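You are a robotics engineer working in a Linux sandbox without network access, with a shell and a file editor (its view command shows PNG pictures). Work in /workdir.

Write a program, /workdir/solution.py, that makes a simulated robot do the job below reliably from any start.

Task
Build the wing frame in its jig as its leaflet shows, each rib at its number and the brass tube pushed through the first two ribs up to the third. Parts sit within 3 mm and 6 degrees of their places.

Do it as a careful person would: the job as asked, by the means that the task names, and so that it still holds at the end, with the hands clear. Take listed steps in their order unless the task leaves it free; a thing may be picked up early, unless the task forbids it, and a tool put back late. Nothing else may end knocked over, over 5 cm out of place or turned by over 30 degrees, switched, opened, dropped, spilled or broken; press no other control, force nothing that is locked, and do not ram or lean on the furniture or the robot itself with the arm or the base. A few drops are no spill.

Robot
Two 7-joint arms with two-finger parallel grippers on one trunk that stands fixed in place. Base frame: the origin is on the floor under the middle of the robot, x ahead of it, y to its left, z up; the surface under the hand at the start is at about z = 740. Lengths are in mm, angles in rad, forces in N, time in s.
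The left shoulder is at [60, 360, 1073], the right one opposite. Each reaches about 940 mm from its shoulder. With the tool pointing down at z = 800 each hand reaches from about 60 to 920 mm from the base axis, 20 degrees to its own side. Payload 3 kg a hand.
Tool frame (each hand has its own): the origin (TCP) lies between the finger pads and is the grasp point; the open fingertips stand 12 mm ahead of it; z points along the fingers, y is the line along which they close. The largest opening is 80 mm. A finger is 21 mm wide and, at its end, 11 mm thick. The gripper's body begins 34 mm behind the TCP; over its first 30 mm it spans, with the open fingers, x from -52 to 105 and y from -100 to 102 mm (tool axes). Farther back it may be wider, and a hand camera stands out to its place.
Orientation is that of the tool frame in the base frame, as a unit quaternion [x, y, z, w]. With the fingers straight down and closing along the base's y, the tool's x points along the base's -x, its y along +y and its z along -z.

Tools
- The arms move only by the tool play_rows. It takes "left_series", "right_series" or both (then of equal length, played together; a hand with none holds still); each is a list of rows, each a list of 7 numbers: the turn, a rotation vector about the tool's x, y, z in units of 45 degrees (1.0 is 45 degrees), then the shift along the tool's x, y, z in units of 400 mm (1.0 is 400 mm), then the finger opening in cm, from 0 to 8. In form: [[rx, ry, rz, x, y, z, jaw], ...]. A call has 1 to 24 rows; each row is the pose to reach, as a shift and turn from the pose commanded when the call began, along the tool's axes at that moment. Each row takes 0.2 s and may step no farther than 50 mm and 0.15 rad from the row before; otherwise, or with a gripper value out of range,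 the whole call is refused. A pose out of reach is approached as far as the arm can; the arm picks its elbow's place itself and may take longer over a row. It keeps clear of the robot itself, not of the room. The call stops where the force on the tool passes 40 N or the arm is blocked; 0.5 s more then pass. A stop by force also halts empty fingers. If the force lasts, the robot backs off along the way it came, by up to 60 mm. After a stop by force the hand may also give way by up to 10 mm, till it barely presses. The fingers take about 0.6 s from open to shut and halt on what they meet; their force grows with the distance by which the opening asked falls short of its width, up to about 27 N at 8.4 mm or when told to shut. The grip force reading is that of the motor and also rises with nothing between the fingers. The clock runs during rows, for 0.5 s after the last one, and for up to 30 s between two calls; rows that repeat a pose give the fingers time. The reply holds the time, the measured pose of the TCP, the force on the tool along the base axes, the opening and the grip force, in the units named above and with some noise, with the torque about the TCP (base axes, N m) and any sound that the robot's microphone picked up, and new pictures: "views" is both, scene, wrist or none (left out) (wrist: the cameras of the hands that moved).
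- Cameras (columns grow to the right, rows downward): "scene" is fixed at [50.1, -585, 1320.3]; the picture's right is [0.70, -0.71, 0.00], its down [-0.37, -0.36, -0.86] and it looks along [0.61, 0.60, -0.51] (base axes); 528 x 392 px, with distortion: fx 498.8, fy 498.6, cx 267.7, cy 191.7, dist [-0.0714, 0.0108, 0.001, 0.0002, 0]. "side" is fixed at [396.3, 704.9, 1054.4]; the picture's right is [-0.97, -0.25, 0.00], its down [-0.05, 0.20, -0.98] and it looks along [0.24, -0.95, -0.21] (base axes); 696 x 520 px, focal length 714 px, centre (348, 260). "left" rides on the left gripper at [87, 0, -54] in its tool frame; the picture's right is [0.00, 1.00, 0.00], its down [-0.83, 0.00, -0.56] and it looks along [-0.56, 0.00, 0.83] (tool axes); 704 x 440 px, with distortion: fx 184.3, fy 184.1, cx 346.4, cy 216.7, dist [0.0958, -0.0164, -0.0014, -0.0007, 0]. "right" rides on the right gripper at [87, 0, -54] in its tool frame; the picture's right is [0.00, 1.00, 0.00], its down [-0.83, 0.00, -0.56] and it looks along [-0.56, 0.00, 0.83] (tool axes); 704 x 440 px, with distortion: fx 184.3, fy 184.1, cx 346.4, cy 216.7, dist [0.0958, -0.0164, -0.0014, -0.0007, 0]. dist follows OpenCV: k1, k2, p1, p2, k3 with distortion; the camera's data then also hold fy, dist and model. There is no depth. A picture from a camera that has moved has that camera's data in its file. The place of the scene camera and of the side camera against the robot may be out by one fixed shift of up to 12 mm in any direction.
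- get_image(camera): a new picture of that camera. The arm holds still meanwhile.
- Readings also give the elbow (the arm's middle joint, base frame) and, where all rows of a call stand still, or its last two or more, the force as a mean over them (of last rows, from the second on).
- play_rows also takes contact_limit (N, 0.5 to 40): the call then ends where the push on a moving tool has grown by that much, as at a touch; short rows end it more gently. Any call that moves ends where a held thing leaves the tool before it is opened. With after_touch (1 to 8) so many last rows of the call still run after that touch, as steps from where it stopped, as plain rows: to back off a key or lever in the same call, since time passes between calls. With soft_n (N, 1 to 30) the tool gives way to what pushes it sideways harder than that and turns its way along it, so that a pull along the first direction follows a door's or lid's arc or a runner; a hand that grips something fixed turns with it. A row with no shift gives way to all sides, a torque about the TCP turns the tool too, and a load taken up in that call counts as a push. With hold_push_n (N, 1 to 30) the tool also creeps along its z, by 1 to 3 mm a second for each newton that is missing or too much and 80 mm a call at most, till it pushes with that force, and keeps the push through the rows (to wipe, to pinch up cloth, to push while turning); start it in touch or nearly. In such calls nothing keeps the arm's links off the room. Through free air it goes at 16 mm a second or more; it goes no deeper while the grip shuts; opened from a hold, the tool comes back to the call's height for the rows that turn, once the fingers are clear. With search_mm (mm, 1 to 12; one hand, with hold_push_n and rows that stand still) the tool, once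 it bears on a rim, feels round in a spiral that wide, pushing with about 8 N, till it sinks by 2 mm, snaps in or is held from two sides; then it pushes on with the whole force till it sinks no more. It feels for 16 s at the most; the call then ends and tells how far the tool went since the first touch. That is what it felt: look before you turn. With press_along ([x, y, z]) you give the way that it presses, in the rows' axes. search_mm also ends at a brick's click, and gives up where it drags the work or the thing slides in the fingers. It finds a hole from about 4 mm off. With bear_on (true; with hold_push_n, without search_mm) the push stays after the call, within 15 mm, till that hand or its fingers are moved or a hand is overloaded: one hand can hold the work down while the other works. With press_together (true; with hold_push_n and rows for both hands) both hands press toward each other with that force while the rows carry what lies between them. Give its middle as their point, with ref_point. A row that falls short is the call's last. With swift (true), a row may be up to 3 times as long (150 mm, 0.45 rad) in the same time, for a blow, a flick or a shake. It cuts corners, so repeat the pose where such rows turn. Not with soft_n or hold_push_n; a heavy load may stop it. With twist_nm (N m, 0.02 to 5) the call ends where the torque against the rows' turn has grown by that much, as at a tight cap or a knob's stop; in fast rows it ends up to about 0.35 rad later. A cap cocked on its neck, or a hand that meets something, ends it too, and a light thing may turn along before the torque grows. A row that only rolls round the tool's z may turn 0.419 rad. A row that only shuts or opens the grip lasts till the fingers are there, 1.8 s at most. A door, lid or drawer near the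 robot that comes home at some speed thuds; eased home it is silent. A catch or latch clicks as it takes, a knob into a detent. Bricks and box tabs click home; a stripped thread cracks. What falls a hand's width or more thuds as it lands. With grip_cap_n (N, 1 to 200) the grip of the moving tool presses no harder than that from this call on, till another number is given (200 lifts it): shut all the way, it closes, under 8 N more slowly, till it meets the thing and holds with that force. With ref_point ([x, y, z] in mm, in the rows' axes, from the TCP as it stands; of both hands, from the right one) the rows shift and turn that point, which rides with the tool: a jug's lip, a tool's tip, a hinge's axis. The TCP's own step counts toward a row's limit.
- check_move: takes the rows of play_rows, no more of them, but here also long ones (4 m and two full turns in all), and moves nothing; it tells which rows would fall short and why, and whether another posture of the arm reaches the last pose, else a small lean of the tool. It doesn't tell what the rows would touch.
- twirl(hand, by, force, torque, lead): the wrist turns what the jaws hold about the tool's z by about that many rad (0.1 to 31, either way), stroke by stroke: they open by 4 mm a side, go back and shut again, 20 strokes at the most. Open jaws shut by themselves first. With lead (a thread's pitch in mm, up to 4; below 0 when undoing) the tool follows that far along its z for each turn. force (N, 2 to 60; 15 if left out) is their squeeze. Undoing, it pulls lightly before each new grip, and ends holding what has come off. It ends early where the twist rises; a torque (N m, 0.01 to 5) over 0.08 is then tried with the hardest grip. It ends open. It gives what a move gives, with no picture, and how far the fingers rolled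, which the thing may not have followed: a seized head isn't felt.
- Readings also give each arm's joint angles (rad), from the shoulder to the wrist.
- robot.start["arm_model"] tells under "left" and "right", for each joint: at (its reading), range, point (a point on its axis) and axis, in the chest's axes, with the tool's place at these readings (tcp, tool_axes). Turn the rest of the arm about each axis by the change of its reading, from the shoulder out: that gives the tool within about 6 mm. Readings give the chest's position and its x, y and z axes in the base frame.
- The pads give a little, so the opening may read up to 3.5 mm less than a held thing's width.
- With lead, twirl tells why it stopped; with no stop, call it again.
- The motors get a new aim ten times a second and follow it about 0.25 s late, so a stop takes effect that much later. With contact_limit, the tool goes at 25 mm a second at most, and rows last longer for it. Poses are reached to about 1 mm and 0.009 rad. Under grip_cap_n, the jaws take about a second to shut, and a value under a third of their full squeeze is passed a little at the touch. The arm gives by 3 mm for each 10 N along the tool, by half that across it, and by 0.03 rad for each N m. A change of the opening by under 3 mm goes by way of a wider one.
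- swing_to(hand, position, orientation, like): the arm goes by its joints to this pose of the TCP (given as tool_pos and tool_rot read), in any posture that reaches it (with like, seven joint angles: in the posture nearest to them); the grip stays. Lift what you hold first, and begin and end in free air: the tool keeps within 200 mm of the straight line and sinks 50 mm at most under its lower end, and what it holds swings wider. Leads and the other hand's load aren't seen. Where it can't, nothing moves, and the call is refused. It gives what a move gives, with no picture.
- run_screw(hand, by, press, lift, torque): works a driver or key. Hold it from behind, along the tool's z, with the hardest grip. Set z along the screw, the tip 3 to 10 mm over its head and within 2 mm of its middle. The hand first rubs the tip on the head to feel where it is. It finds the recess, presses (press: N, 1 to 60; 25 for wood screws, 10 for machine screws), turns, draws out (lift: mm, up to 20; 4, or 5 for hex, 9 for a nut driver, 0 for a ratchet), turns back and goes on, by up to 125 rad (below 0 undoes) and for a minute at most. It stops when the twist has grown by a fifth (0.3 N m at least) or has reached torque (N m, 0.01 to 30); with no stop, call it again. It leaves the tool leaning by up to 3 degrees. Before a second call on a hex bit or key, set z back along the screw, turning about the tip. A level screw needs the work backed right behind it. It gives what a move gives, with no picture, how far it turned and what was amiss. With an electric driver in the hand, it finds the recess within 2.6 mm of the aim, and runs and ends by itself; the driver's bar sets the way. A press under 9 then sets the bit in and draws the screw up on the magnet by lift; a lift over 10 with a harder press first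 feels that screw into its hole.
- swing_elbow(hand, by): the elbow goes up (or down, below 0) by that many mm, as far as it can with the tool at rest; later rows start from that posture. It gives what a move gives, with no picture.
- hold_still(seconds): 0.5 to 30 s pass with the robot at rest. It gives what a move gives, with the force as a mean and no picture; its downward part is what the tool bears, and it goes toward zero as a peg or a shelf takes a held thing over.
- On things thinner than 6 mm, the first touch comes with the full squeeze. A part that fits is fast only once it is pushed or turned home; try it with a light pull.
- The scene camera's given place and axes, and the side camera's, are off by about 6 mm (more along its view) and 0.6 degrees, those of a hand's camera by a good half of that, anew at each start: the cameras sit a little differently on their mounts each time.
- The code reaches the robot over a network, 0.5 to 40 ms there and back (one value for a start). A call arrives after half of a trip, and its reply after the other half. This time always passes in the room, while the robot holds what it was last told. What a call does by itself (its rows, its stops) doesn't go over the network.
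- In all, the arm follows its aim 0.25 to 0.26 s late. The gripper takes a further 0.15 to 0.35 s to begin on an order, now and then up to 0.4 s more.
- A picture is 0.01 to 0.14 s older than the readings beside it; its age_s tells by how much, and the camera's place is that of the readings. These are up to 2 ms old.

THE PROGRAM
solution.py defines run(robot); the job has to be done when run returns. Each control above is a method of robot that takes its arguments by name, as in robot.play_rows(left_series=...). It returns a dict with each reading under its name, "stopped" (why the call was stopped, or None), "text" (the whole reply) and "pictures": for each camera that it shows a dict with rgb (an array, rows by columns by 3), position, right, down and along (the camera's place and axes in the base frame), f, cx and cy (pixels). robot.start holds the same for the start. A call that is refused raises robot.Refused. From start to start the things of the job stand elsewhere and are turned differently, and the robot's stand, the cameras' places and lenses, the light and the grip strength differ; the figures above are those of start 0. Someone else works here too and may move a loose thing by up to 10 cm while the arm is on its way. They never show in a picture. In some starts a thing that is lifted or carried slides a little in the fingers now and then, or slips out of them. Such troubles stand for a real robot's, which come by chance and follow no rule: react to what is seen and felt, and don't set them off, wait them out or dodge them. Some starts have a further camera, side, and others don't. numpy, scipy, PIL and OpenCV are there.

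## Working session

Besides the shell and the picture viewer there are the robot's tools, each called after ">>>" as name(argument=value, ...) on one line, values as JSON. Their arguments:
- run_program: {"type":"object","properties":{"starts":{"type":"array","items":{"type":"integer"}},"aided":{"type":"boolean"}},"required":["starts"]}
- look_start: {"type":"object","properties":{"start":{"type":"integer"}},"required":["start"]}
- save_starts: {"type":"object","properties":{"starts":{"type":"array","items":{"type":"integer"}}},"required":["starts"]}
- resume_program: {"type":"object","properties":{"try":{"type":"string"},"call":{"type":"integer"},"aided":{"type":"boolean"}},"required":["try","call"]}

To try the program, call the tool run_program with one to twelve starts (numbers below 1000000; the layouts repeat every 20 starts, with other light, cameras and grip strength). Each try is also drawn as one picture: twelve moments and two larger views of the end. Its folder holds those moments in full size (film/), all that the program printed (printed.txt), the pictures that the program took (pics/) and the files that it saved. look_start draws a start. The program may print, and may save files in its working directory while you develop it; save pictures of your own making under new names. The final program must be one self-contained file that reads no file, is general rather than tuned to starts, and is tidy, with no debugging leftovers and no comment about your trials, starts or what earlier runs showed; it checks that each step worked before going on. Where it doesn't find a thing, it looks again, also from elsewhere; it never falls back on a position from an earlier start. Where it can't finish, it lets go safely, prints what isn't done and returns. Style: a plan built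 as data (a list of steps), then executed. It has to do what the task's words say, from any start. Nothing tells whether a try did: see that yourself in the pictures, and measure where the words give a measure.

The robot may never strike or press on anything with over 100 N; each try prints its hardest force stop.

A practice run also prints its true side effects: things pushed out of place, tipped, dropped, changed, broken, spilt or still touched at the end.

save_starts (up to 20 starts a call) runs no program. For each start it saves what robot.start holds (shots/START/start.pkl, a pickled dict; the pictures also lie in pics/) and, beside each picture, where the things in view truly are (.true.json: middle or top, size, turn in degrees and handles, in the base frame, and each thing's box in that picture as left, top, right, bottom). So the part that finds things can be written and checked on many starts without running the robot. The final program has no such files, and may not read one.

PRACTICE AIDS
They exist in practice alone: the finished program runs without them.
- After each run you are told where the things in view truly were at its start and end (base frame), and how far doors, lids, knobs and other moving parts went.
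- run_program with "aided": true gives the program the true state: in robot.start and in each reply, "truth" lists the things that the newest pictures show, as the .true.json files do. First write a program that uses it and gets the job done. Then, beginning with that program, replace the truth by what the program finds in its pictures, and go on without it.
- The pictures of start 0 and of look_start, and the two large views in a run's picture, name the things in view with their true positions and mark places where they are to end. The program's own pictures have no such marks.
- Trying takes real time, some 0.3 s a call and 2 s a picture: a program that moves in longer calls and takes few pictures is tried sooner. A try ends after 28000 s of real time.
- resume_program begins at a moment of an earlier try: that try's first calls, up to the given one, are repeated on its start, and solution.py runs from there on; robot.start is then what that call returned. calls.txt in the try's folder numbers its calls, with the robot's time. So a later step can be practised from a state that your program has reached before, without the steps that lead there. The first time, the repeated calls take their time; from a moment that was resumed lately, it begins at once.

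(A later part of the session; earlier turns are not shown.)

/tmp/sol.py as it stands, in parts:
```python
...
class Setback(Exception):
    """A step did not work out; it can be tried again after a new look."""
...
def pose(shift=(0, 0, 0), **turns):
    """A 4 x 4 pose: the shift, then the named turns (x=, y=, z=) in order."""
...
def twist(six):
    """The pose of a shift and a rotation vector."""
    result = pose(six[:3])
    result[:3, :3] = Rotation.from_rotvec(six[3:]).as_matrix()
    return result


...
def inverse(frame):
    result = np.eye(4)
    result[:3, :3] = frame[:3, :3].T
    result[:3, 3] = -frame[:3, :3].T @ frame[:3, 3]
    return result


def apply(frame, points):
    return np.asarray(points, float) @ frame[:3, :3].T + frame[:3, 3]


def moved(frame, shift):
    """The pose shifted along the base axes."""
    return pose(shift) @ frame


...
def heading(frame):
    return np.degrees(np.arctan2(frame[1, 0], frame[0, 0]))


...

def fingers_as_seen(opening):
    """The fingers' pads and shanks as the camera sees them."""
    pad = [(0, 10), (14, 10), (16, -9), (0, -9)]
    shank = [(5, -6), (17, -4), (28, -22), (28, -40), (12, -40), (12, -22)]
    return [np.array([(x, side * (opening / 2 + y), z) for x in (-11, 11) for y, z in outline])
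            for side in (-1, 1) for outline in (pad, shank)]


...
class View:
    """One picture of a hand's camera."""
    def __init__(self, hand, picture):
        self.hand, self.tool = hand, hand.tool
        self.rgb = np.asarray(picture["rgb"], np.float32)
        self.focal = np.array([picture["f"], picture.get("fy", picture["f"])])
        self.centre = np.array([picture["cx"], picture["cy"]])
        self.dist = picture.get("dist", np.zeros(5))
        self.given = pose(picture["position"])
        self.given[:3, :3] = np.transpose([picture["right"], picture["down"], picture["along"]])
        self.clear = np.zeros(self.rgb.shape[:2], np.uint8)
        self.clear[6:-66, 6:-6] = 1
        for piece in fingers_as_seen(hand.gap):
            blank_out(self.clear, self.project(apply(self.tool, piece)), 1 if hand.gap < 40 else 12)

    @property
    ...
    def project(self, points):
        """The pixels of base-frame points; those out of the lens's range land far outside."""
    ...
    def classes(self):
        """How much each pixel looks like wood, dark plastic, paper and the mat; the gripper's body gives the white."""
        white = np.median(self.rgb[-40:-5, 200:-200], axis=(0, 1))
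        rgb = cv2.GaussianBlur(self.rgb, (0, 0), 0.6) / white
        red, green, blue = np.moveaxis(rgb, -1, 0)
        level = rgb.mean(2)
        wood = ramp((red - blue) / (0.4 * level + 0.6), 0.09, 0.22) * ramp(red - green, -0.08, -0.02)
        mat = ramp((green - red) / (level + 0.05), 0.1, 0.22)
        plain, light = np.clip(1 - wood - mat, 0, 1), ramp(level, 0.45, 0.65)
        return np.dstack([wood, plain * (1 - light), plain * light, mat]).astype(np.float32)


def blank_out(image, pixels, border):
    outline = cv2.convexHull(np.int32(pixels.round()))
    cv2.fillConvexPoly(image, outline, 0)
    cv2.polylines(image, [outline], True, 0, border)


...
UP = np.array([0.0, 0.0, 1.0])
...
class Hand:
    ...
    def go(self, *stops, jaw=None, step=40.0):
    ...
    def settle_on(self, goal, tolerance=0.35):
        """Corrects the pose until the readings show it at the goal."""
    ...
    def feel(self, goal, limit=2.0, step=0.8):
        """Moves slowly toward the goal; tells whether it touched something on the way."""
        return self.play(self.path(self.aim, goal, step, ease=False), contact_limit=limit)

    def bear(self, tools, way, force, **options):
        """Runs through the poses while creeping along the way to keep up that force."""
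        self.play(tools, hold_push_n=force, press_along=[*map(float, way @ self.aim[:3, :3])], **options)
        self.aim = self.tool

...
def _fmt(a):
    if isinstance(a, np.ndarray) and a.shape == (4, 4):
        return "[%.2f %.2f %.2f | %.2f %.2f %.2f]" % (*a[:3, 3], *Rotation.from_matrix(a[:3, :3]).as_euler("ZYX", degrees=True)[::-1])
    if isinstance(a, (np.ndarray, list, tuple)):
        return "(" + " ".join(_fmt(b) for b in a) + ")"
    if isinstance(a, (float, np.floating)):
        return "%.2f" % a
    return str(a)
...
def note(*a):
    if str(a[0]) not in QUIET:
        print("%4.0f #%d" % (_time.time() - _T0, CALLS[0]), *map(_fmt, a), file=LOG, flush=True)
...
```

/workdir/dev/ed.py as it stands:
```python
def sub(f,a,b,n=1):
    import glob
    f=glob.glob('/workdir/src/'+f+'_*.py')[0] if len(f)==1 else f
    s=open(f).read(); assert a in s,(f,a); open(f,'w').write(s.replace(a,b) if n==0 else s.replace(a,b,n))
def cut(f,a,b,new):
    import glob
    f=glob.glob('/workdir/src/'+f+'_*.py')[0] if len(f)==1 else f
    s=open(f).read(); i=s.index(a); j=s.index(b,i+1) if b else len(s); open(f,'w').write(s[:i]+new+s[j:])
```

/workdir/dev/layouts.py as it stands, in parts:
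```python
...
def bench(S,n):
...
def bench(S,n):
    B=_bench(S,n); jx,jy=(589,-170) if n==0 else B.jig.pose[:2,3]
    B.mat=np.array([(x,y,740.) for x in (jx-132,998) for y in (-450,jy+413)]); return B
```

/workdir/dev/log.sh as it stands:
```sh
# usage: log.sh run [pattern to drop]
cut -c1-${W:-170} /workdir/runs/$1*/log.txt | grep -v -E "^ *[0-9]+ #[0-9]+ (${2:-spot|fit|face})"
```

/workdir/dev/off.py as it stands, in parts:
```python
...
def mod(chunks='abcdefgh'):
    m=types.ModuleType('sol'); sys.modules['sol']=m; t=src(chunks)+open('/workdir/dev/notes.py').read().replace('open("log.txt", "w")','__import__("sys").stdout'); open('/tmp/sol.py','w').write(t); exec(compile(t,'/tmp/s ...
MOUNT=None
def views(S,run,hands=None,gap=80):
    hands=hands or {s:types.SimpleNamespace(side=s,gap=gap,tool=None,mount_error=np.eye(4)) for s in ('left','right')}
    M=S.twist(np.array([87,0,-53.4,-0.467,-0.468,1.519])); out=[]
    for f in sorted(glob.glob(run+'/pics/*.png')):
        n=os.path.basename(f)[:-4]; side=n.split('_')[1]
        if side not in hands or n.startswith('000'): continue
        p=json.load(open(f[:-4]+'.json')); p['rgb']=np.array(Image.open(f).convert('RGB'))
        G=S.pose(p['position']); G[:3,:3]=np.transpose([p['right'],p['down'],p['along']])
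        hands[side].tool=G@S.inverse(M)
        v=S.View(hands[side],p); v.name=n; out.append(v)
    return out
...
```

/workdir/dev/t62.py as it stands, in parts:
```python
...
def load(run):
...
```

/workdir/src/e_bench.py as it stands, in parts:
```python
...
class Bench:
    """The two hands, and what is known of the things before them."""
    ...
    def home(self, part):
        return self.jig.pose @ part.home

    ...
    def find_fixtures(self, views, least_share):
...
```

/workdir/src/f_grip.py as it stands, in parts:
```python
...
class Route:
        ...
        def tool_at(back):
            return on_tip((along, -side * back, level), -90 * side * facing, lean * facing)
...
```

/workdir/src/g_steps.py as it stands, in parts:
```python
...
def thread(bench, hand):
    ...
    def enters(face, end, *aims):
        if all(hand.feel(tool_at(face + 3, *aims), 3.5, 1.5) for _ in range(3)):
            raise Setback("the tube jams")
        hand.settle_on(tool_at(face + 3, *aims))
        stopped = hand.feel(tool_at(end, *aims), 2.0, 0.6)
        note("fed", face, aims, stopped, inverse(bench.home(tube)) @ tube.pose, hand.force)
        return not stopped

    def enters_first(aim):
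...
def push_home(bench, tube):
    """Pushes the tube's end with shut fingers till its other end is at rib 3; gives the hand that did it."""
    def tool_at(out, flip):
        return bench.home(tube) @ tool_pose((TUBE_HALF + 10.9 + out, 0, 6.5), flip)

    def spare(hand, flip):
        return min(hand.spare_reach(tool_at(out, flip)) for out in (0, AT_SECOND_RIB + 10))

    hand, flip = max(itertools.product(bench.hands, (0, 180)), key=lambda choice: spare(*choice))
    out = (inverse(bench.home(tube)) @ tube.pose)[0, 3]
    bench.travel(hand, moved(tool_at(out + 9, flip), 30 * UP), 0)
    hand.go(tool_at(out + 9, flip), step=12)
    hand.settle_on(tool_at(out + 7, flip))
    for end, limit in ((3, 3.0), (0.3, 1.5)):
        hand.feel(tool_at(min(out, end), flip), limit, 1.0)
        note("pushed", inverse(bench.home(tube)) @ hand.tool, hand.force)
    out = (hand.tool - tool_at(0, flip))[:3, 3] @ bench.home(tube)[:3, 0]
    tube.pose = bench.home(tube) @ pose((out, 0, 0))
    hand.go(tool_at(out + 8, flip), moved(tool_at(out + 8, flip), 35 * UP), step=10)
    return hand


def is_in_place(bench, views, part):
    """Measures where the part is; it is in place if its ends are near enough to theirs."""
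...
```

View /workdir/pics/sheet.png

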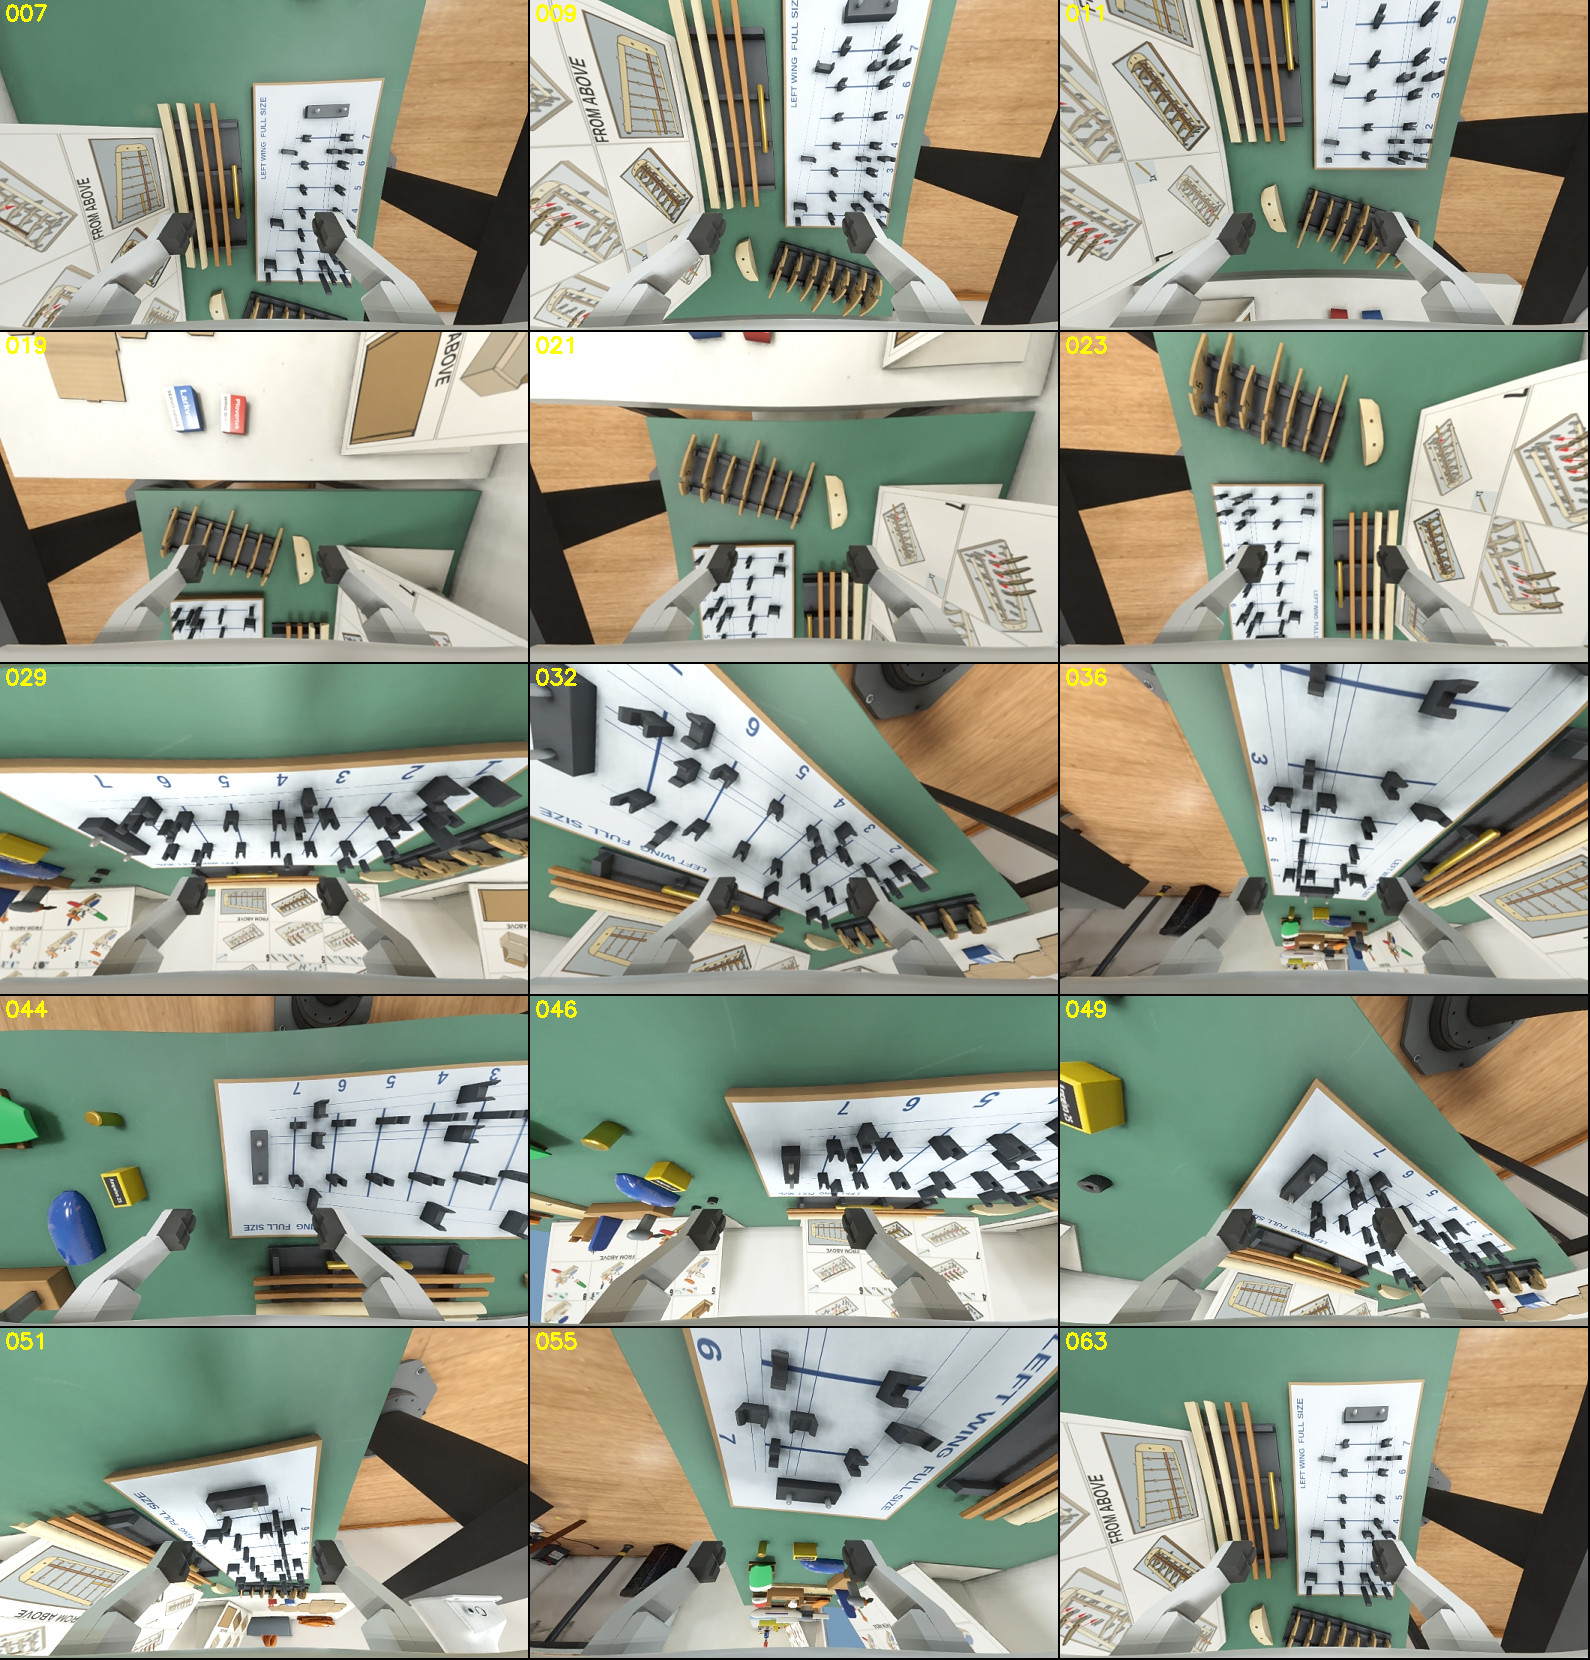

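```bash
cd /workdir/dev; cat > t63.py <<'E'
from off import *
S=mod('abcde')
rows=[]
for run in sorted(glob.glob('/workdir/runs/04[123]_*')):
    for side in ('left','right'):
        fs=[f for f in sorted(glob.glob(run+f'/pics/0[0-5]*_{side}.png')) if '/000' not in f][:6]; R=[]
        for f in fs:
            p=json.load(open(f[:-4]+'.json')); p['rgb']=np.array(Image.open(f).convert('RGB'))
            G=S.pose(p['position']); G[:3,:3]=np.transpose([p['right'],p['down'],p['along']])
            h=types.SimpleNamespace(side=side,gap=80,tool=G@S.inverse(S.twist(np.array([87,0,-53.4,-0.467,-0.468,1.519]))),mount_error=np.eye(4))
            v=S.View(h,p); m=np.ones(v.rgb.shape[:2],np.uint8)
            for piece in S.fingers_as_seen(80)[1::2]: S.blank_out(m,v.project(S.apply(v.tool,piece)),1)
            m=cv2.dilate(m,np.ones((21,21)))
            body=np.median(v.rgb[-8:,200:-200],axis=(0,1)); old=np.median(v.rgb[-40:-5,200:-200],axis=(0,1)); sh=np.median(v.rgb[m==0],axis=0)
            col=v.rgb[:,320:380].mean(1); band=next((k for k in range(2,100) if abs(col[-k]-col[-k+1]).max()>9),-1)
            R.append(np.r_[band,old.mean(),body/old,sh/old,(m==0).sum()])
        R=np.array(R); print(run[-12:],side[0],np.median(R,0).round(2),R[:,5:8].std(0).round(2))
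E
python t63.py
```

```text
/041_start56 l [   47.     160.33     1.03     1.04     1.05     0.87     0.86     0.85 15488.  ] [0.04 0.05 0.05]
/041_start56 r [   53.     172.67     1.02     1.02     1.03     0.96     0.97     0.96 15488.  ] [0.02 0.02 0.03]
/041_start68 l [   42.5    179.17     1.06     1.06     1.07     0.92     0.92     0.91 15488.  ] [0.02 0.02 0.03]
/041_start68 r [   45.5    190.33     1.03     1.03     1.04     0.94     0.93     0.92 15488.  ] [0.03 0.04 0.05]
/041_start70 l [   61.     173.       1.       1.01     1.01     0.93     0.93     0.92 15488.  ] [0.03 0.04 0.05]
/041_start70 r [   70.5    205.33     1.       1.       1.       0.98     0.98     0.98 15488.  ] [0.05 0.05 0.06]
/041_start74 l [   79.     188.33     1.01     1.01     1.       0.96     0.97     0.96 15488.  ] [0.02 0.03 0.04]
/041_start74 r [   56.     192.5      1.02     1.02     1.02     0.95     0.96     0.95 15488.  ] [0.02 0.02 0.03]
/041_start76 l [   38.     162.33     1.07     1.06     1.07     0.91     0.91     0.91 15488.  ] [0.03 0.03 0.02]
/041_start76 r [   55.     196.17     1.03     1.03     1.03     0.89     0.92     0.92 15488.  ] [0.05 0.05 0.06]
/041_start81 l [   73.5    193.       1.       1.       1.       0.96     0.96     0.96 15488.  ] [0.03 0.04 0.04]
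/041_start81 r [   36.5    156.83     1.11     1.11     1.13     0.88     0.89     0.88 15488.  ] [0.04 0.05 0.05]
/042_start11 l [   55.5    175.33     1.02     1.02     1.02     0.95     0.96     0.95 15488.  ] [0.02 0.02 0.02]
/042_start11 r [   34.     173.83     1.09     1.1      1.13     0.91     0.92     0.93 15488.  ] [0.02 0.02 0.02]
/042_start14 l [   56.     181.83     1.02     1.02     1.03     0.95     0.94     0.94 15488.  ] [0.02 0.02 0.03]
/042_start14 r [   34.     134.83     1.09     1.1      1.12     0.93     0.93     0.92 15488.  ] [0.04 0.04 0.05]
s/042_start2 l [   68.     180.33     1.       1.       1.       0.96     0.96     0.96 15488.  ] [0.02 0.03 0.02]
s/042_start2 r [   57.     186.83     1.01     1.01     1.01     0.93     0.94     0.93 15488.  ] [0.02 0.03 0.04]
s/042_start5 l [   47.5    154.       1.03     1.03     1.03     0.86     0.88     0.87 15488.  ] [0.05 0.05 0.04]
s/042_start5 r [   35.     161.17     1.12     1.12     1.14     0.87     0.89     0.89 15488.  ] [0.05 0.05 0.06]
s/042_start7 l [   25.5    172.33     1.13     1.13     1.16     0.97     0.99     1.   15488.  ] [0.05 0.06 0.08]
s/042_start7 r [   53.     178.17     1.03     1.03     1.03     0.95     0.97     0.96 15488.  ] [0.02 0.02 0.03]
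s/042_start9 l [   51.     197.33     1.03     1.04     1.04     0.84     0.86     0.85 15488.  ] [0.05 0.06 0.07]
s/042_start9 r [   40.     181.67     1.07     1.06     1.07     0.84     0.84     0.83 15488.  ] [0.05 0.06 0.06]
043_start100 l [   44.5    202.       1.05     1.05     1.06     0.9      0.9      0.9  15488.  ] [0.02 0.03 0.03]
043_start100 r [   62.5    204.       1.01     1.01     1.       0.95     0.95     0.95 15488.  ] [0.02 0.02 0.03]
043_start101 l [   67.     181.17     1.01     1.       1.       0.94     0.94     0.92 15488.  ] [0.02 0.02 0.03]
043_start101 r [   45.     194.67     1.07     1.06     1.07     0.88     0.88     0.88 15488.  ] [0.04 0.06 0.07]
043_start102 l [   61.     200.17     1.01     1.01     1.01     0.94     0.95     0.94 15488.  ] [0.01 0.01 0.01]
043_start102 r [   41.     175.       1.07     1.06     1.07     0.9      0.91     0.91 15488.  ] [0.02 0.03 0.03]
043_start103 l [   60.     170.5      1.       1.01     1.01     0.94     0.94     0.93 15488.  ] [0.03 0.03 0.03]
043_start103 r [   53.     194.83     1.03     1.03     1.03     0.84     0.84     0.83 15488.  ] [0.07 0.08 0.09]
043_start104 l [   77.     201.5      1.       1.       1.       0.98     0.98     0.97 15488.  ] [0.02 0.03 0.03]
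043_start104 r [   17.5    147.83     1.09     1.11     1.16     0.88     0.89     0.91 15488.  ] [0.29 0.23 0.31]
043_start105 l [   51.     180.33     1.02     1.02     1.03     0.91     0.91     0.91 15488.  ] [0.03 0.03 0.04]
043_start105 r [   48.5    218.33     1.       1.02     1.04     0.94     0.93     0.92 15488.  ] [0.04 0.05 0.06]
043_start106 l [   50.5    182.5      1.02     1.03     1.03     0.93     0.93     0.92 15488.  ] [0.04 0.04 0.05]
043_start106 r [   26.     145.17     1.16     1.15     1.19     0.96     0.95     0.96 15488.  ] [0.05 0.04 0.05]
043_start107 l [   32.     147.17     1.06     1.05     1.07     0.96     0.94     0.94 15488.  ] [0.02 0.03 0.03]
043_start107 r [   11.5    138.83     1.2      1.14     1.24     1.06     1.03     1.11 15488.  ] [0.49 0.28 0.39]
043_start108 l [   46.     176.17     1.03     1.03     1.03     0.89     0.9      0.9  15488.  ] [0.03 0.04 0.04]
043_start108 r [   60.     215.67     1.       1.       1.01     0.96     0.97     0.97 15488.  ] [0.04 0.05 0.05]
043_start109 l [   64.5    185.33     1.       0.99     0.99     0.94     0.94     0.93 15488.  ] [0.01 0.02 0.02]
043_start109 r [   78.     193.17     0.99     0.99     0.99     1.       1.       0.99 15488.  ] [0.03 0.04 0.05]
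```

```bash
cd /workdir/dev; cat > e3.py <<'E'
from ed import *
sub('c','''        self.hand, self.tool = hand, hand.tool
''','''        self.hand, self.tool, self.gap = hand, hand.tool, hand.gap
''')
sub('c','''        for piece in fingers_as_seen(hand.gap):
            blank_out(self.clear, self.project(apply(self.tool, piece)), 1 if hand.gap < 40 else 12)
''','''        for piece in fingers_as_seen(self.gap, PAD) + fingers_as_seen(self.gap, SHANK):
            blank_out(self.clear, self.project(apply(self.tool, piece)), 1 if self.gap < 40 else 12)
''')
sub('c','''the gripper's body gives the white."""
        white = np.median(self.rgb[-40:-5, 200:-200], axis=(0, 1))
''','''the grey fingers give the white."""
        beside = np.ones_like(self.clear)
        for piece in fingers_as_seen(self.gap, SHANK):
            blank_out(beside, self.project(apply(self.tool, piece)), 1)
        white = np.median(self.rgb[cv2.dilate(beside, np.ones((21, 21))) == 0], axis=0) / 0.93
''')
cut('b','def fingers_as_seen',None,'''# The outlines, in y and z, of a finger's two parts as the camera sees them.
PAD = ((0, 10), (14, 10), (16, -9), (0, -9))
SHANK = ((5, -6), (17, -4), (28, -22), (28, -40), (12, -40), (12, -22))


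def fingers_as_seen(opening, outline):
    return [np.array([(x, side * (opening / 2 + y), z) for x in (-11, 11) for y, z in outline]) for side in (-1, 1)]
''')
sub('d','''    def bear(self''','''    def work_up_to(self, goal, limit, step):
        """Feels its way to the goal, and goes on after a touch while it gains ground; tells whether it got there."""
        left = np.inf
        for _ in range(5):
            if not self.feel(goal, limit, step):
                return True
            left, before = np.linalg.norm((goal - self.tool)[:3, 3]), left
            note("touch", left, self.force)
            if left > before - 0.6:
                break
        return False

    def bear(self''')
sub('g','''        if all(hand.feel(tool_at(face + 3, *aims), 3.5, 1.5) for _ in range(3)):
            raise Setback("the tube jams")
        hand.settle_on(tool_at(face + 3, *aims))
        stopped = hand.feel(tool_at(end, *aims), 2.0, 0.6)
        note("fed", face, aims, stopped, inverse(bench.home(tube)) @ tube.pose, hand.force)
        return not stopped
''','''        if all(hand.feel(tool_at(face + 3, *aims), 3.5, 1.5) for _ in range(3)):
            raise Setback("the tube jams")
        hand.settle_on(tool_at(face + 3, *aims))
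        note("feed", face, aims, inverse(bench.home(tube)) @ tube.pose, hand.force)
        return hand.work_up_to(tool_at(end, *aims), 2.0, 0.6)
''')
sub('g','''    for end, limit in ((3, 3.0), (0.3, 1.5)):
        hand.feel(tool_at(min(out, end), flip), limit, 1.0)
        note("pushed", inverse(bench.home(tube)) @ hand.tool, hand.force)
''','''    if hand.work_up_to(tool_at(min(out, 3), flip), 3.0, 1.0):
        hand.work_up_to(tool_at(-0.1, flip), 2.5, 0.5)
    note("pushed", inverse(bench.home(tube)) @ hand.tool, hand.force)
''')
sub('g','''    hand.go(tool_at(out + 8, flip), moved(tool_at(out + 8, flip), 35 * UP), step=10)
    return hand
''','''    hand.go(tool_at(out + 8, flip), moved(tool_at(out + 8, flip), 35 * UP), step=10)
    if out > 1.2:
        raise Setback("the tube stops short of rib 3")
    return hand
''')
E
PYTHONPATH=. python e3.py; grep -n fingers_as_seen ../src/*; cat > t64.py <<'E'
from off import *
from layouts import Rb
S=mod('abcde'); L=[]; S.note=lambda *a:L.append(a)
for run in sys.argv[1:]:
    V=[v for v in views(S,'/workdir/runs/'+run) if int(v.name.split('_')[0])<25][:6]
    B=S.Bench(Rb); L.clear(); B.find_fixtures(V,0.0)
    print(run,*['%s %.2f (%.0f %.0f %.0f)'%(a[1],a[2],*a[3][:2,3],S.heading(a[3])) for a in L if a[0]=='spot'],S._fmt(B.leaflet.pose))
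    print('     old:',*[l.split('spot')[1].split('|')[0] for l in open('/workdir/runs/'+run+'/log.txt') if ' spot ' in l][:3],flush=True)
E
sed -i "s#glob.glob(run+'/pics/\*.png')#glob.glob(run+'/pics/'+PAT+'.png')#; s#^MOUNT=None#MOUNT=None; PAT=os.environ.get('PAT','*')#" off.py; PAT='0[0-2]?_*' python t64.py 043_start107 043_start104 043_start106 042_start9 043_start103 043_start109 041_start56
```

```text
../src/b_models.py:202:def fingers_as_seen(opening, outline):
../src/c_vision.py:18:        for piece in fingers_as_seen(self.gap, PAD) + fingers_as_seen(self.gap, SHANK):
../src/c_vision.py:54:        for piece in fingers_as_seen(self.gap, SHANK):
043_start107 jig 0.77 (587 -170 0) stick holder 0.42 (771 -180 2) rib holder 0.62 (604 128 -18) [847.22 -81.78 740.00 | 0.00 0.00 0.41]
     old:  jig 0.46 [557.00 -257.00 754.20   stick holder 0.25 [771.05 -181.64 740.00   rib holder 0.61 [604.00 126.00 740.00 
043_start104 jig 0.84 (536 -173 0) stick holder 0.35 (720 -178 2) rib holder 0.58 (546 152 8) [795.85 -79.79 740.00 | 0.00 0.00 0.24]
     old:  jig 0.78 [536.00 -173.00 754.20   stick holder 0.30 [726.21 -178.32 740.00   rib holder 0.58 [546.00 152.00 740.00 
043_start106 jig 0.75 (542 -71 0) stick holder 0.44 (723 -54 -2) rib holder 0.66 (550 234 2) [792.17 19.00 740.00 | 0.00 -0.00 1.05]
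     old:  jig 0.75 [542.00 -71.00 754.20   stick holder 0.44 [722.57 -54.33 740.00   rib holder 0.67 [550.00 234.00 740.00 
042_start9 jig 0.85 (584 -227 0) stick holder 0.44 (780 -229 0) rib holder 0.55 (594 76 16) [857.31 -148.79 740.00 | -0.00 -0.00 5.48]
     old:  jig 0.84 [584.00 -227.00 754.20   stick holder 0.45 [779.92 -229.44 740.00   rib holder 0.55 [594.00 76.00 740.00 
043_start103 jig 0.88 (644 -122 0) stick holder 0.41 (816 -112 0) rib holder 0.60 (646 184 -10) [893.47 -29.53 740.00 | 0.00 -0.00 0.96]
     old:  jig 0.87 [644.00 -122.00 754.20   stick holder 0.41 [815.70 -112.45 740.00   rib holder 0.60 [646.00 184.00 740.00 
043_start109 jig 0.79 (587 -221 0) stick holder 0.47 (773 -221 0) rib holder 0.60 (592 72 16) [831.47 -130.59 740.00 | -0.00 0.00 -1.60]
     old:  jig 0.78 [587.00 -221.00 754.20   stick holder 0.47 [771.07 -220.65 740.00   rib holder 0.60 [592.00 72.00 740.00 
041_start56 jig 0.70 (638 -215 0) stick holder 0.43 (829 -217 0) rib holder 0.57 (674 40 0) [889.89 -126.79 740.00 | 0.00 -0.00 0.38]
     old:  jig 0.70 [638.00 -215.00 754.20   stick holder 0.42 [828.79 -216.67 740.00   rib holder 0.56 [674.00 40.00 740.00 
```

```bash
cd /workdir; cat dev/notes.py; ls runs/042_*/hunt* | tr '\n' ' '; for s in 2 5 7 11 14; do echo == $s;  W=170 sh dev/log.sh 042_start$s 'face' | grep -E 'DROPPED|hunted|T-moved (lead|trail|lower)|handover|RESULT|MEASURED' | awk '/DROPPED lower/{f=1} f' | cut -c1-140 | head -24; done
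```

```text
import warnings; warnings.filterwarnings("ignore", "Gimbal")
import time as _time
_T0 = _time.time()
def _fmt(a):
    if isinstance(a, np.ndarray) and a.shape == (4, 4):
        return "[%.2f %.2f %.2f | %.2f %.2f %.2f]" % (*a[:3, 3], *Rotation.from_matrix(a[:3, :3]).as_euler("ZYX", degrees=True)[::-1])
    if isinstance(a, (np.ndarray, list, tuple)):
        return "(" + " ".join(_fmt(b) for b in a) + ")"
    if isinstance(a, (float, np.floating)):
        return "%.2f" % a
    return str(a)
LOG = open("log.txt", "w")
QUIET = set()
def note(*a):
    if str(a[0]) not in QUIET:
        print("%4.0f #%d" % (_time.time() - _T0, CALLS[0]), *map(_fmt, a), file=LOG, flush=True)
CALLS = [0]
def describe(g, source):
    e = Rotation.from_matrix((inverse(g.hold) @ DOWN)[:3, :3]).as_euler('ZYX', degrees=True); r = 0 if source is None else np.degrees(np.linalg.norm(untwist(inverse(source) @ g.tool @ g.hold)[3:]))
    if g.makeshift or abs(e[2]) > 1: return '%s MAKESHIFT %s w%.1f r%.0f o%.0f c%.0f' % (g.hand.side[0].upper(), _fmt(inverse(g.hold) @ DOWN), g.width, r, g.opening, g.cost)
    return '%s%s x%.0f z%.1f l%.0f r%.0f o%.0f c%.0f%s' % (g.hand.side[0].upper(), 'f' if abs(e[0]) > 90 else '', *inverse(g.hold)[[0, 2], 3], -e[1], r, g.opening, g.cost, '' if g.rest is None else ' REST')
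def describe_push(p):
    e = Rotation.from_matrix((p.start @ DOWN)[:3, :3]).as_euler('ZYX', degrees=True)
    return '%s:%s y%.0f l%.0f by(%.0f %.0f)' % ('drag' if p.on_top else 'rake', p.hand.side[0].upper(), e[0], -e[1], *p.shift[:2])
QUIET.add("fit?")
def dump(bench, part, views, near, rough):
    import pickle
    if not os.path.exists("log.txt") or os.getcwd().endswith("/dev"): return
    vs = lambda l: [dict({k: v for k, v in w.__dict__.items() if k not in ("hand", "classes", "rgb")}, rgb=w.rgb.astype(np.uint8), side=w.hand.side) for w in l]
    pickle.dump(dict(part=part.name, last=part.last_pose, rough=rough, views=vs(views), near=vs(near), truth=SEEN.get(part.name), mat=bench.mat,
                     poses={n: t.pose for n, t in bench.things.items()}, built=[t.name for t in bench.built], tumbled=[t.name for t in bench.things.values() if t.tumbled],
                     hands=[dict(aim=h.aim, tool=h.tool, gap=h.gap, jaw=h.jaw, mount_error=h.mount_error, hold=None, origin=None, load=None) for h in bench.hands]), open("hunt_%d.pkl" % CALLS[0], "wb"))
import os
runs/042_start11/hunt_178.pkl runs/042_start11/hunt_312.pkl runs/042_start11/hunt_513.pkl runs/042_start11/hunt_685.pkl runs/042_start11/hunt_864.pkl runs/042_start14/hunt_182.pkl runs/042_start14/hunt_301.pkl runs/042_start14/hunt_490.pkl runs/042_start14/hunt_753.pkl runs/042_start2/hunt_120.pkl runs/042_start2/hunt_329.pkl runs/042_start2/hunt_497.pkl runs/042_start2/hunt_552.pkl runs/042_start2/hunt_590.pkl runs/042_start2/hunt_626.pkl runs/042_start2/hunt_664.pkl runs/042_start2/hunt_702.pkl runs/042_start5/hunt_119.pkl runs/042_start5/hunt_240.pkl runs/042_start5/hunt_402.pkl runs/042_start5/hunt_613.pkl runs/042_start7/hunt_159.pkl runs/042_start7/hunt_294.pkl runs/042_start7/hunt_466.pkl runs/042_start7/hunt_662.pkl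 runs/042_start7/hunt_702.pkl runs/042_start7/hunt_738.pkl == 2
 578 #293 DROPPED lower spar [723.61 -220.50 798.74 | -5.75 -0.08 89.92]
 777 #329 hunted lower spar 0.99 (720.73 -220.71 761.12) [720.07 -220.71 758.19 | 12.87 -0.01 89.90]
 909 #388 T-moved lower spar (505.00 -200.00 809.00 -90.00 6.00) (505.00 -204.00 770.00 -90.00 0.00)
 920 #395 RESULT lay the lower spar True
 986 #438 T-moved leading edge (746.00 -220.00 763.00 -90.00 0.00) (719.00 -220.00 763.00 -90.00 0.00)
1019 #459 DROPPED leading edge [719.79 -220.85 796.26 | -6.08 0.06 89.59]
1028 #464 T-moved leading edge (719.00 -220.00 763.00 -90.00 0.00) (742.00 -221.00 761.00 -90.00 144.00)
1226 #497 hunted leading edge 0.96 (741.35 -221.15 761.62) [739.09 -221.16 757.17 | 26.90 0.10 89.86]
1276 #519 T-moved trailing edge (773.00 -220.00 761.00 -90.00 0.00) (761.00 -221.00 761.00 -90.00 0.00)
1426 #552 hunted leading edge 0.95 (741.06 -221.32 761.40) [738.31 -221.32 757.22 | 33.39 -0.02 89.93]
1641 #590 hunted leading edge 0.93 (741.30 -221.36 760.96) [738.08 -221.36 757.13 | 40.05 -0.01 89.91]
1644 #590 RESULT lay the leading edge False
1815 #626 hunted leading edge 0.96 (741.06 -221.22 761.71) [738.79 -221.22 757.26 | 27.03 0.02 89.91]
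2017 #664 hunted leading edge 0.93 (741.12 -221.20 761.30) [738.30 -221.20 757.18 | 34.46 0.04 89.90]
2191 #702 hunted leading edge 0.94 (741.15 -221.25 760.96) [738.11 -221.25 756.99 | 37.35 -0.02 89.93]
2191 #702 RESULT lay the trailing edge False
== 5
 386 #204 DROPPED lower spar [647.02 -116.13 825.02 | -1.54 0.09 90.97]
 564 #240 hunted lower spar 0.92 (647.21 -116.99 767.26) [647.20 -116.78 764.27 | 0.14 -4.09 91.07]
 584 #242 T-moved lower spar (767.00 -132.00 761.00 -88.00 0.00) (647.00 -117.00 767.00 -89.00 4.00)
 653 #293 T-moved lower spar (556.00 -100.00 811.00 -90.00 5.00) (555.00 -104.00 770.00 -90.00 0.00)
 665 #300 RESULT lay the lower spar True
 720 #325 T-moved leading edge (790.00 -132.00 763.00 -88.00 0.00) (771.00 -132.00 763.00 -88.00 0.00)
 762 #364 DROPPED leading edge [772.38 -131.85 796.62 | -6.00 -0.04 92.27]
 771 #369 T-moved leading edge (771.00 -132.00 763.00 -88.00 0.00) (783.00 -131.00 762.00 -87.00 90.00)
 926 #402 hunted leading edge 0.97 (782.25 -131.10 761.15) [783.76 -131.03 756.38 | -17.56 0.01 92.75]
1032 #470 T-moved leading edge (523.00 -98.00 806.00 -88.00 108.00) (522.00 -104.00 773.00 -87.00 119.00)
1042 #477 RESULT lay the leading edge True
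1129 #536 T-moved trailing edge (817.00 -130.00 761.00 -88.00 0.00) (774.00 -132.00 761.00 -87.00 0.00)
1168 #575 DROPPED trailing edge [775.12 -132.16 825.33 | -6.09 -0.11 92.52]
1330 #613 hunted trailing edge 0.99 (775.75 -132.35 761.22) [775.79 -132.35 758.47 | -0.75 -0.04 92.58]
1416 #654 T-moved trailing edge (642.00 -98.00 805.00 -98.00 8.00) (640.00 -105.00 770.00 -98.00 0.00)
1427 #661 RESULT lay the trailing edge True
== 7
 520 #259 DROPPED lower spar [762.75 -179.57 821.63 | 0.00 0.00 91.78]
 738 #294 hunted lower spar 0.99 (763.12 -179.99 760.81) [762.66 -180.00 757.84 | 8.87 -0.02 91.79]
 856 #361 T-moved lower spar (557.00 -150.00 811.00 -90.00 6.00) (555.00 -154.00 770.00 -90.00 0.00)
 868 #369 RESULT lay the lower spar True
 914 #393 T-moved leading edge (787.00 -178.00 763.00 -88.00 0.00) (772.00 -178.00 763.00 -88.00 0.00)
 956 #428 DROPPED leading edge [752.87 -176.81 826.18 | -5.84 0.11 92.10]
 967 #433 T-moved leading edge (772.00 -178.00 763.00 -88.00 0.00) (775.00 -179.00 763.00 -89.00 0.00)
1175 #466 hunted leading edge 0.99 (775.56 -179.72 763.14) [775.36 -179.72 758.14 | 2.32 0.01 90.53]
1274 #526 T-moved leading edge (521.00 -148.00 798.00 -87.00 8.00) (521.00 -155.00 772.00 -87.00 0.00)
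1284 #533 RESULT lay the leading edge True
1362 #591 T-moved trailing edge (814.00 -177.00 761.00 -88.00 0.00) (770.00 -179.00 761.00 -88.00 0.00)
1404 #623 DROPPED trailing edge [657.51 -156.93 826.85 | -0.50 0.30 83.51]
1413 #628 T-moved trailing edge (770.00 -179.00 761.00 -88.00 0.00) (671.00 -156.00 755.00 -97.00 168.00)
1601 #662 hunted trailing edge 0.91 (670.73 -156.50 757.06) [671.79 -156.64 754.53 | -22.92 -0.07 82.70]
1788 #702 hunted trailing edge 0.90 (670.86 -156.11 756.45) [671.72 -156.22 753.84 | -18.50 -0.03 82.68]
1992 #738 hunted trailing edge 0.90 (670.78 -156.47 757.00) [671.86 -156.61 754.47 | -23.40 -0.06 82.69]
1998 #738 RESULT lay the trailing edge False
== 11
 435 #267 DROPPED lower spar [721.18 -213.56 826.75 | -0.08 0.08 90.65]
 683 #312 hunted lower spar 0.99 (760.05 -213.41 761.16) [759.70 -213.41 758.18 | 6.73 -0.06 90.28]
 720 #315 T-moved lower spar (759.00 -216.00 761.00 -89.00 0.00) (759.00 -213.00 761.00 -90.00 0.00)
 822 #400 T-moved lower spar (555.00 -200.00 811.00 -90.00 5.00) (555.00 -204.00 770.00 -90.00 0.00)
 833 #407 RESULT lay the lower spar True
 873 #432 T-moved leading edge (782.00 -216.00 763.00 -89.00 0.00) (768.00 -216.00 763.00 -89.00 0.00)
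 913 #463 DROPPED leading edge [644.34 -209.13 825.02 | -3.32 0.29 91.61]
 923 #468 T-moved leading edge (768.00 -216.00 763.00 -89.00 0.00) (644.00 -209.00 769.00 -88.00 4.00)
1166 #513 hunted leading edge 0.61 (640.49 -106.85 777.01) [640.29 -106.51 772.03 | 2.13 -4.00 92.43]
1330 #627 T-moved leading edge (524.00 -305.00 812.00 -87.00 4.00) (521.00 -305.00 779.00 -89.00 15.00)
1578 #685 hunted leading edge 0.92 (521.07 -305.58 779.64) [521.44 -305.81 774.66 | -4.27 2.66 90.85]
1659 #736 T-moved leading edge (522.00 -200.00 807.00 -87.00 4.00) (521.00 -205.00 772.00 -87.00 0.00)
1670 #743 RESULT lay the leading edge True
1728 #776 T-moved trailing edge (809.00 -216.00 761.00 -89.00 0.00) (767.00 -216.00 761.00 -89.00 0.00)
1778 #815 DROPPED trailing edge [673.44 -206.13 824.32 | -0.57 0.05 84.32]
1789 #820 T-moved trailing edge (767.00 -216.00 761.00 -89.00 0.00) (676.00 -205.00 757.00 -96.00 0.00)
2000 #864 hunted trailing edge 0.50 (686.46 -102.96 755.10) [687.37 -103.08 752.51 | -19.53 0.75 84.35]
2052 #864 hunted trailing edge 0.89 (676.24 -205.18 757.04) [676.22 -205.17 754.29 | 0.55 -0.04 84.26]
2147 #920 T-moved leading edge (521.00 -205.00 772.00 -87.00 0.00) (521.00 -202.00 772.00 -87.00 0.00)
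2147 #920 T-moved trailing edge (641.00 -199.00 804.00 -98.00 4.00) (640.00 -205.00 770.00 -98.00 0.00)
2158 #928 RESULT lay the trailing edge True
== 14
```

```bash
cd /workdir; ls; ls src dev; cat dev/build.sh; cat dev/final.py; wc -l src/*
```

```text
__pycache__
all.txt
dev
final.py
pics
runs
shots
solution.py
src
src_030
start0
dev:
V.pkl
ba.py
ba2.py
base.py
build.sh
e1.py
e2.py
e3.py
ed.py
final.py
fitdims.py
geo.py
h2.py
hook.py
hviews.pkl
ik.py
jigviews.pkl
layouts.py
log.sh
mc.py
notes.py
off.py
ortho.py
rect.py
sh.py
sheet.py
survey_hook.py
t1.py
t10.py
t11.py
t12.py
t13.py
t14.py
t15.py
t16.py
t17.py
t18.py
t19.py
t2.py
t20.py
t21.py
t22.py
t23.py
t24.py
t25.py
t26.py
t27.py
t28.py
t29.py
t3.py
t30.py
t31.py
t32.py
t33.py
t34.py
t35.py
t36.py
t37.py
t38.py
t39.py
t4.py
t40.py
t5.py
t50.py
t51.py
t52.py
t53.py
t54.py
t55.py
t6.py
t60.py
t61.py
t62.py
t63.py
t64.py
t7.py
t8.py
t9.py
x1.py
x2.py
x3.py
x4.py
x5.py
x6.py

src:
a_geometry.py
b_models.py
c_vision.py
d_hand.py
e_bench.py
f_grip.py
g_steps.py
h_plan.py
cd /workdir; cat src/*.py dev/notes.py dev/hook.py > solution.py; echo "$1" >> solution.py; python -m py_compile solution.py
import glob,re,ast
t=''.join(open(f).read() for f in sorted(glob.glob('/workdir/src/*.py')))
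t=re.sub(r'(?m)^\s*note\(.*\)\n','',t)
ast.parse(t); assert 'note(' not in t
open('/workdir/final.py','w').write(t); print(t.count('\n'),'lines; longest',max(map(len,t.split('\n'))))
  165 src/a_geometry.py
  203 src/b_models.py
  257 src/c_vision.py
  191 src/d_hand.py
  275 src/e_bench.py
  333 src/f_grip.py
  400 src/g_steps.py
  101 src/h_plan.py
 1925 total
```

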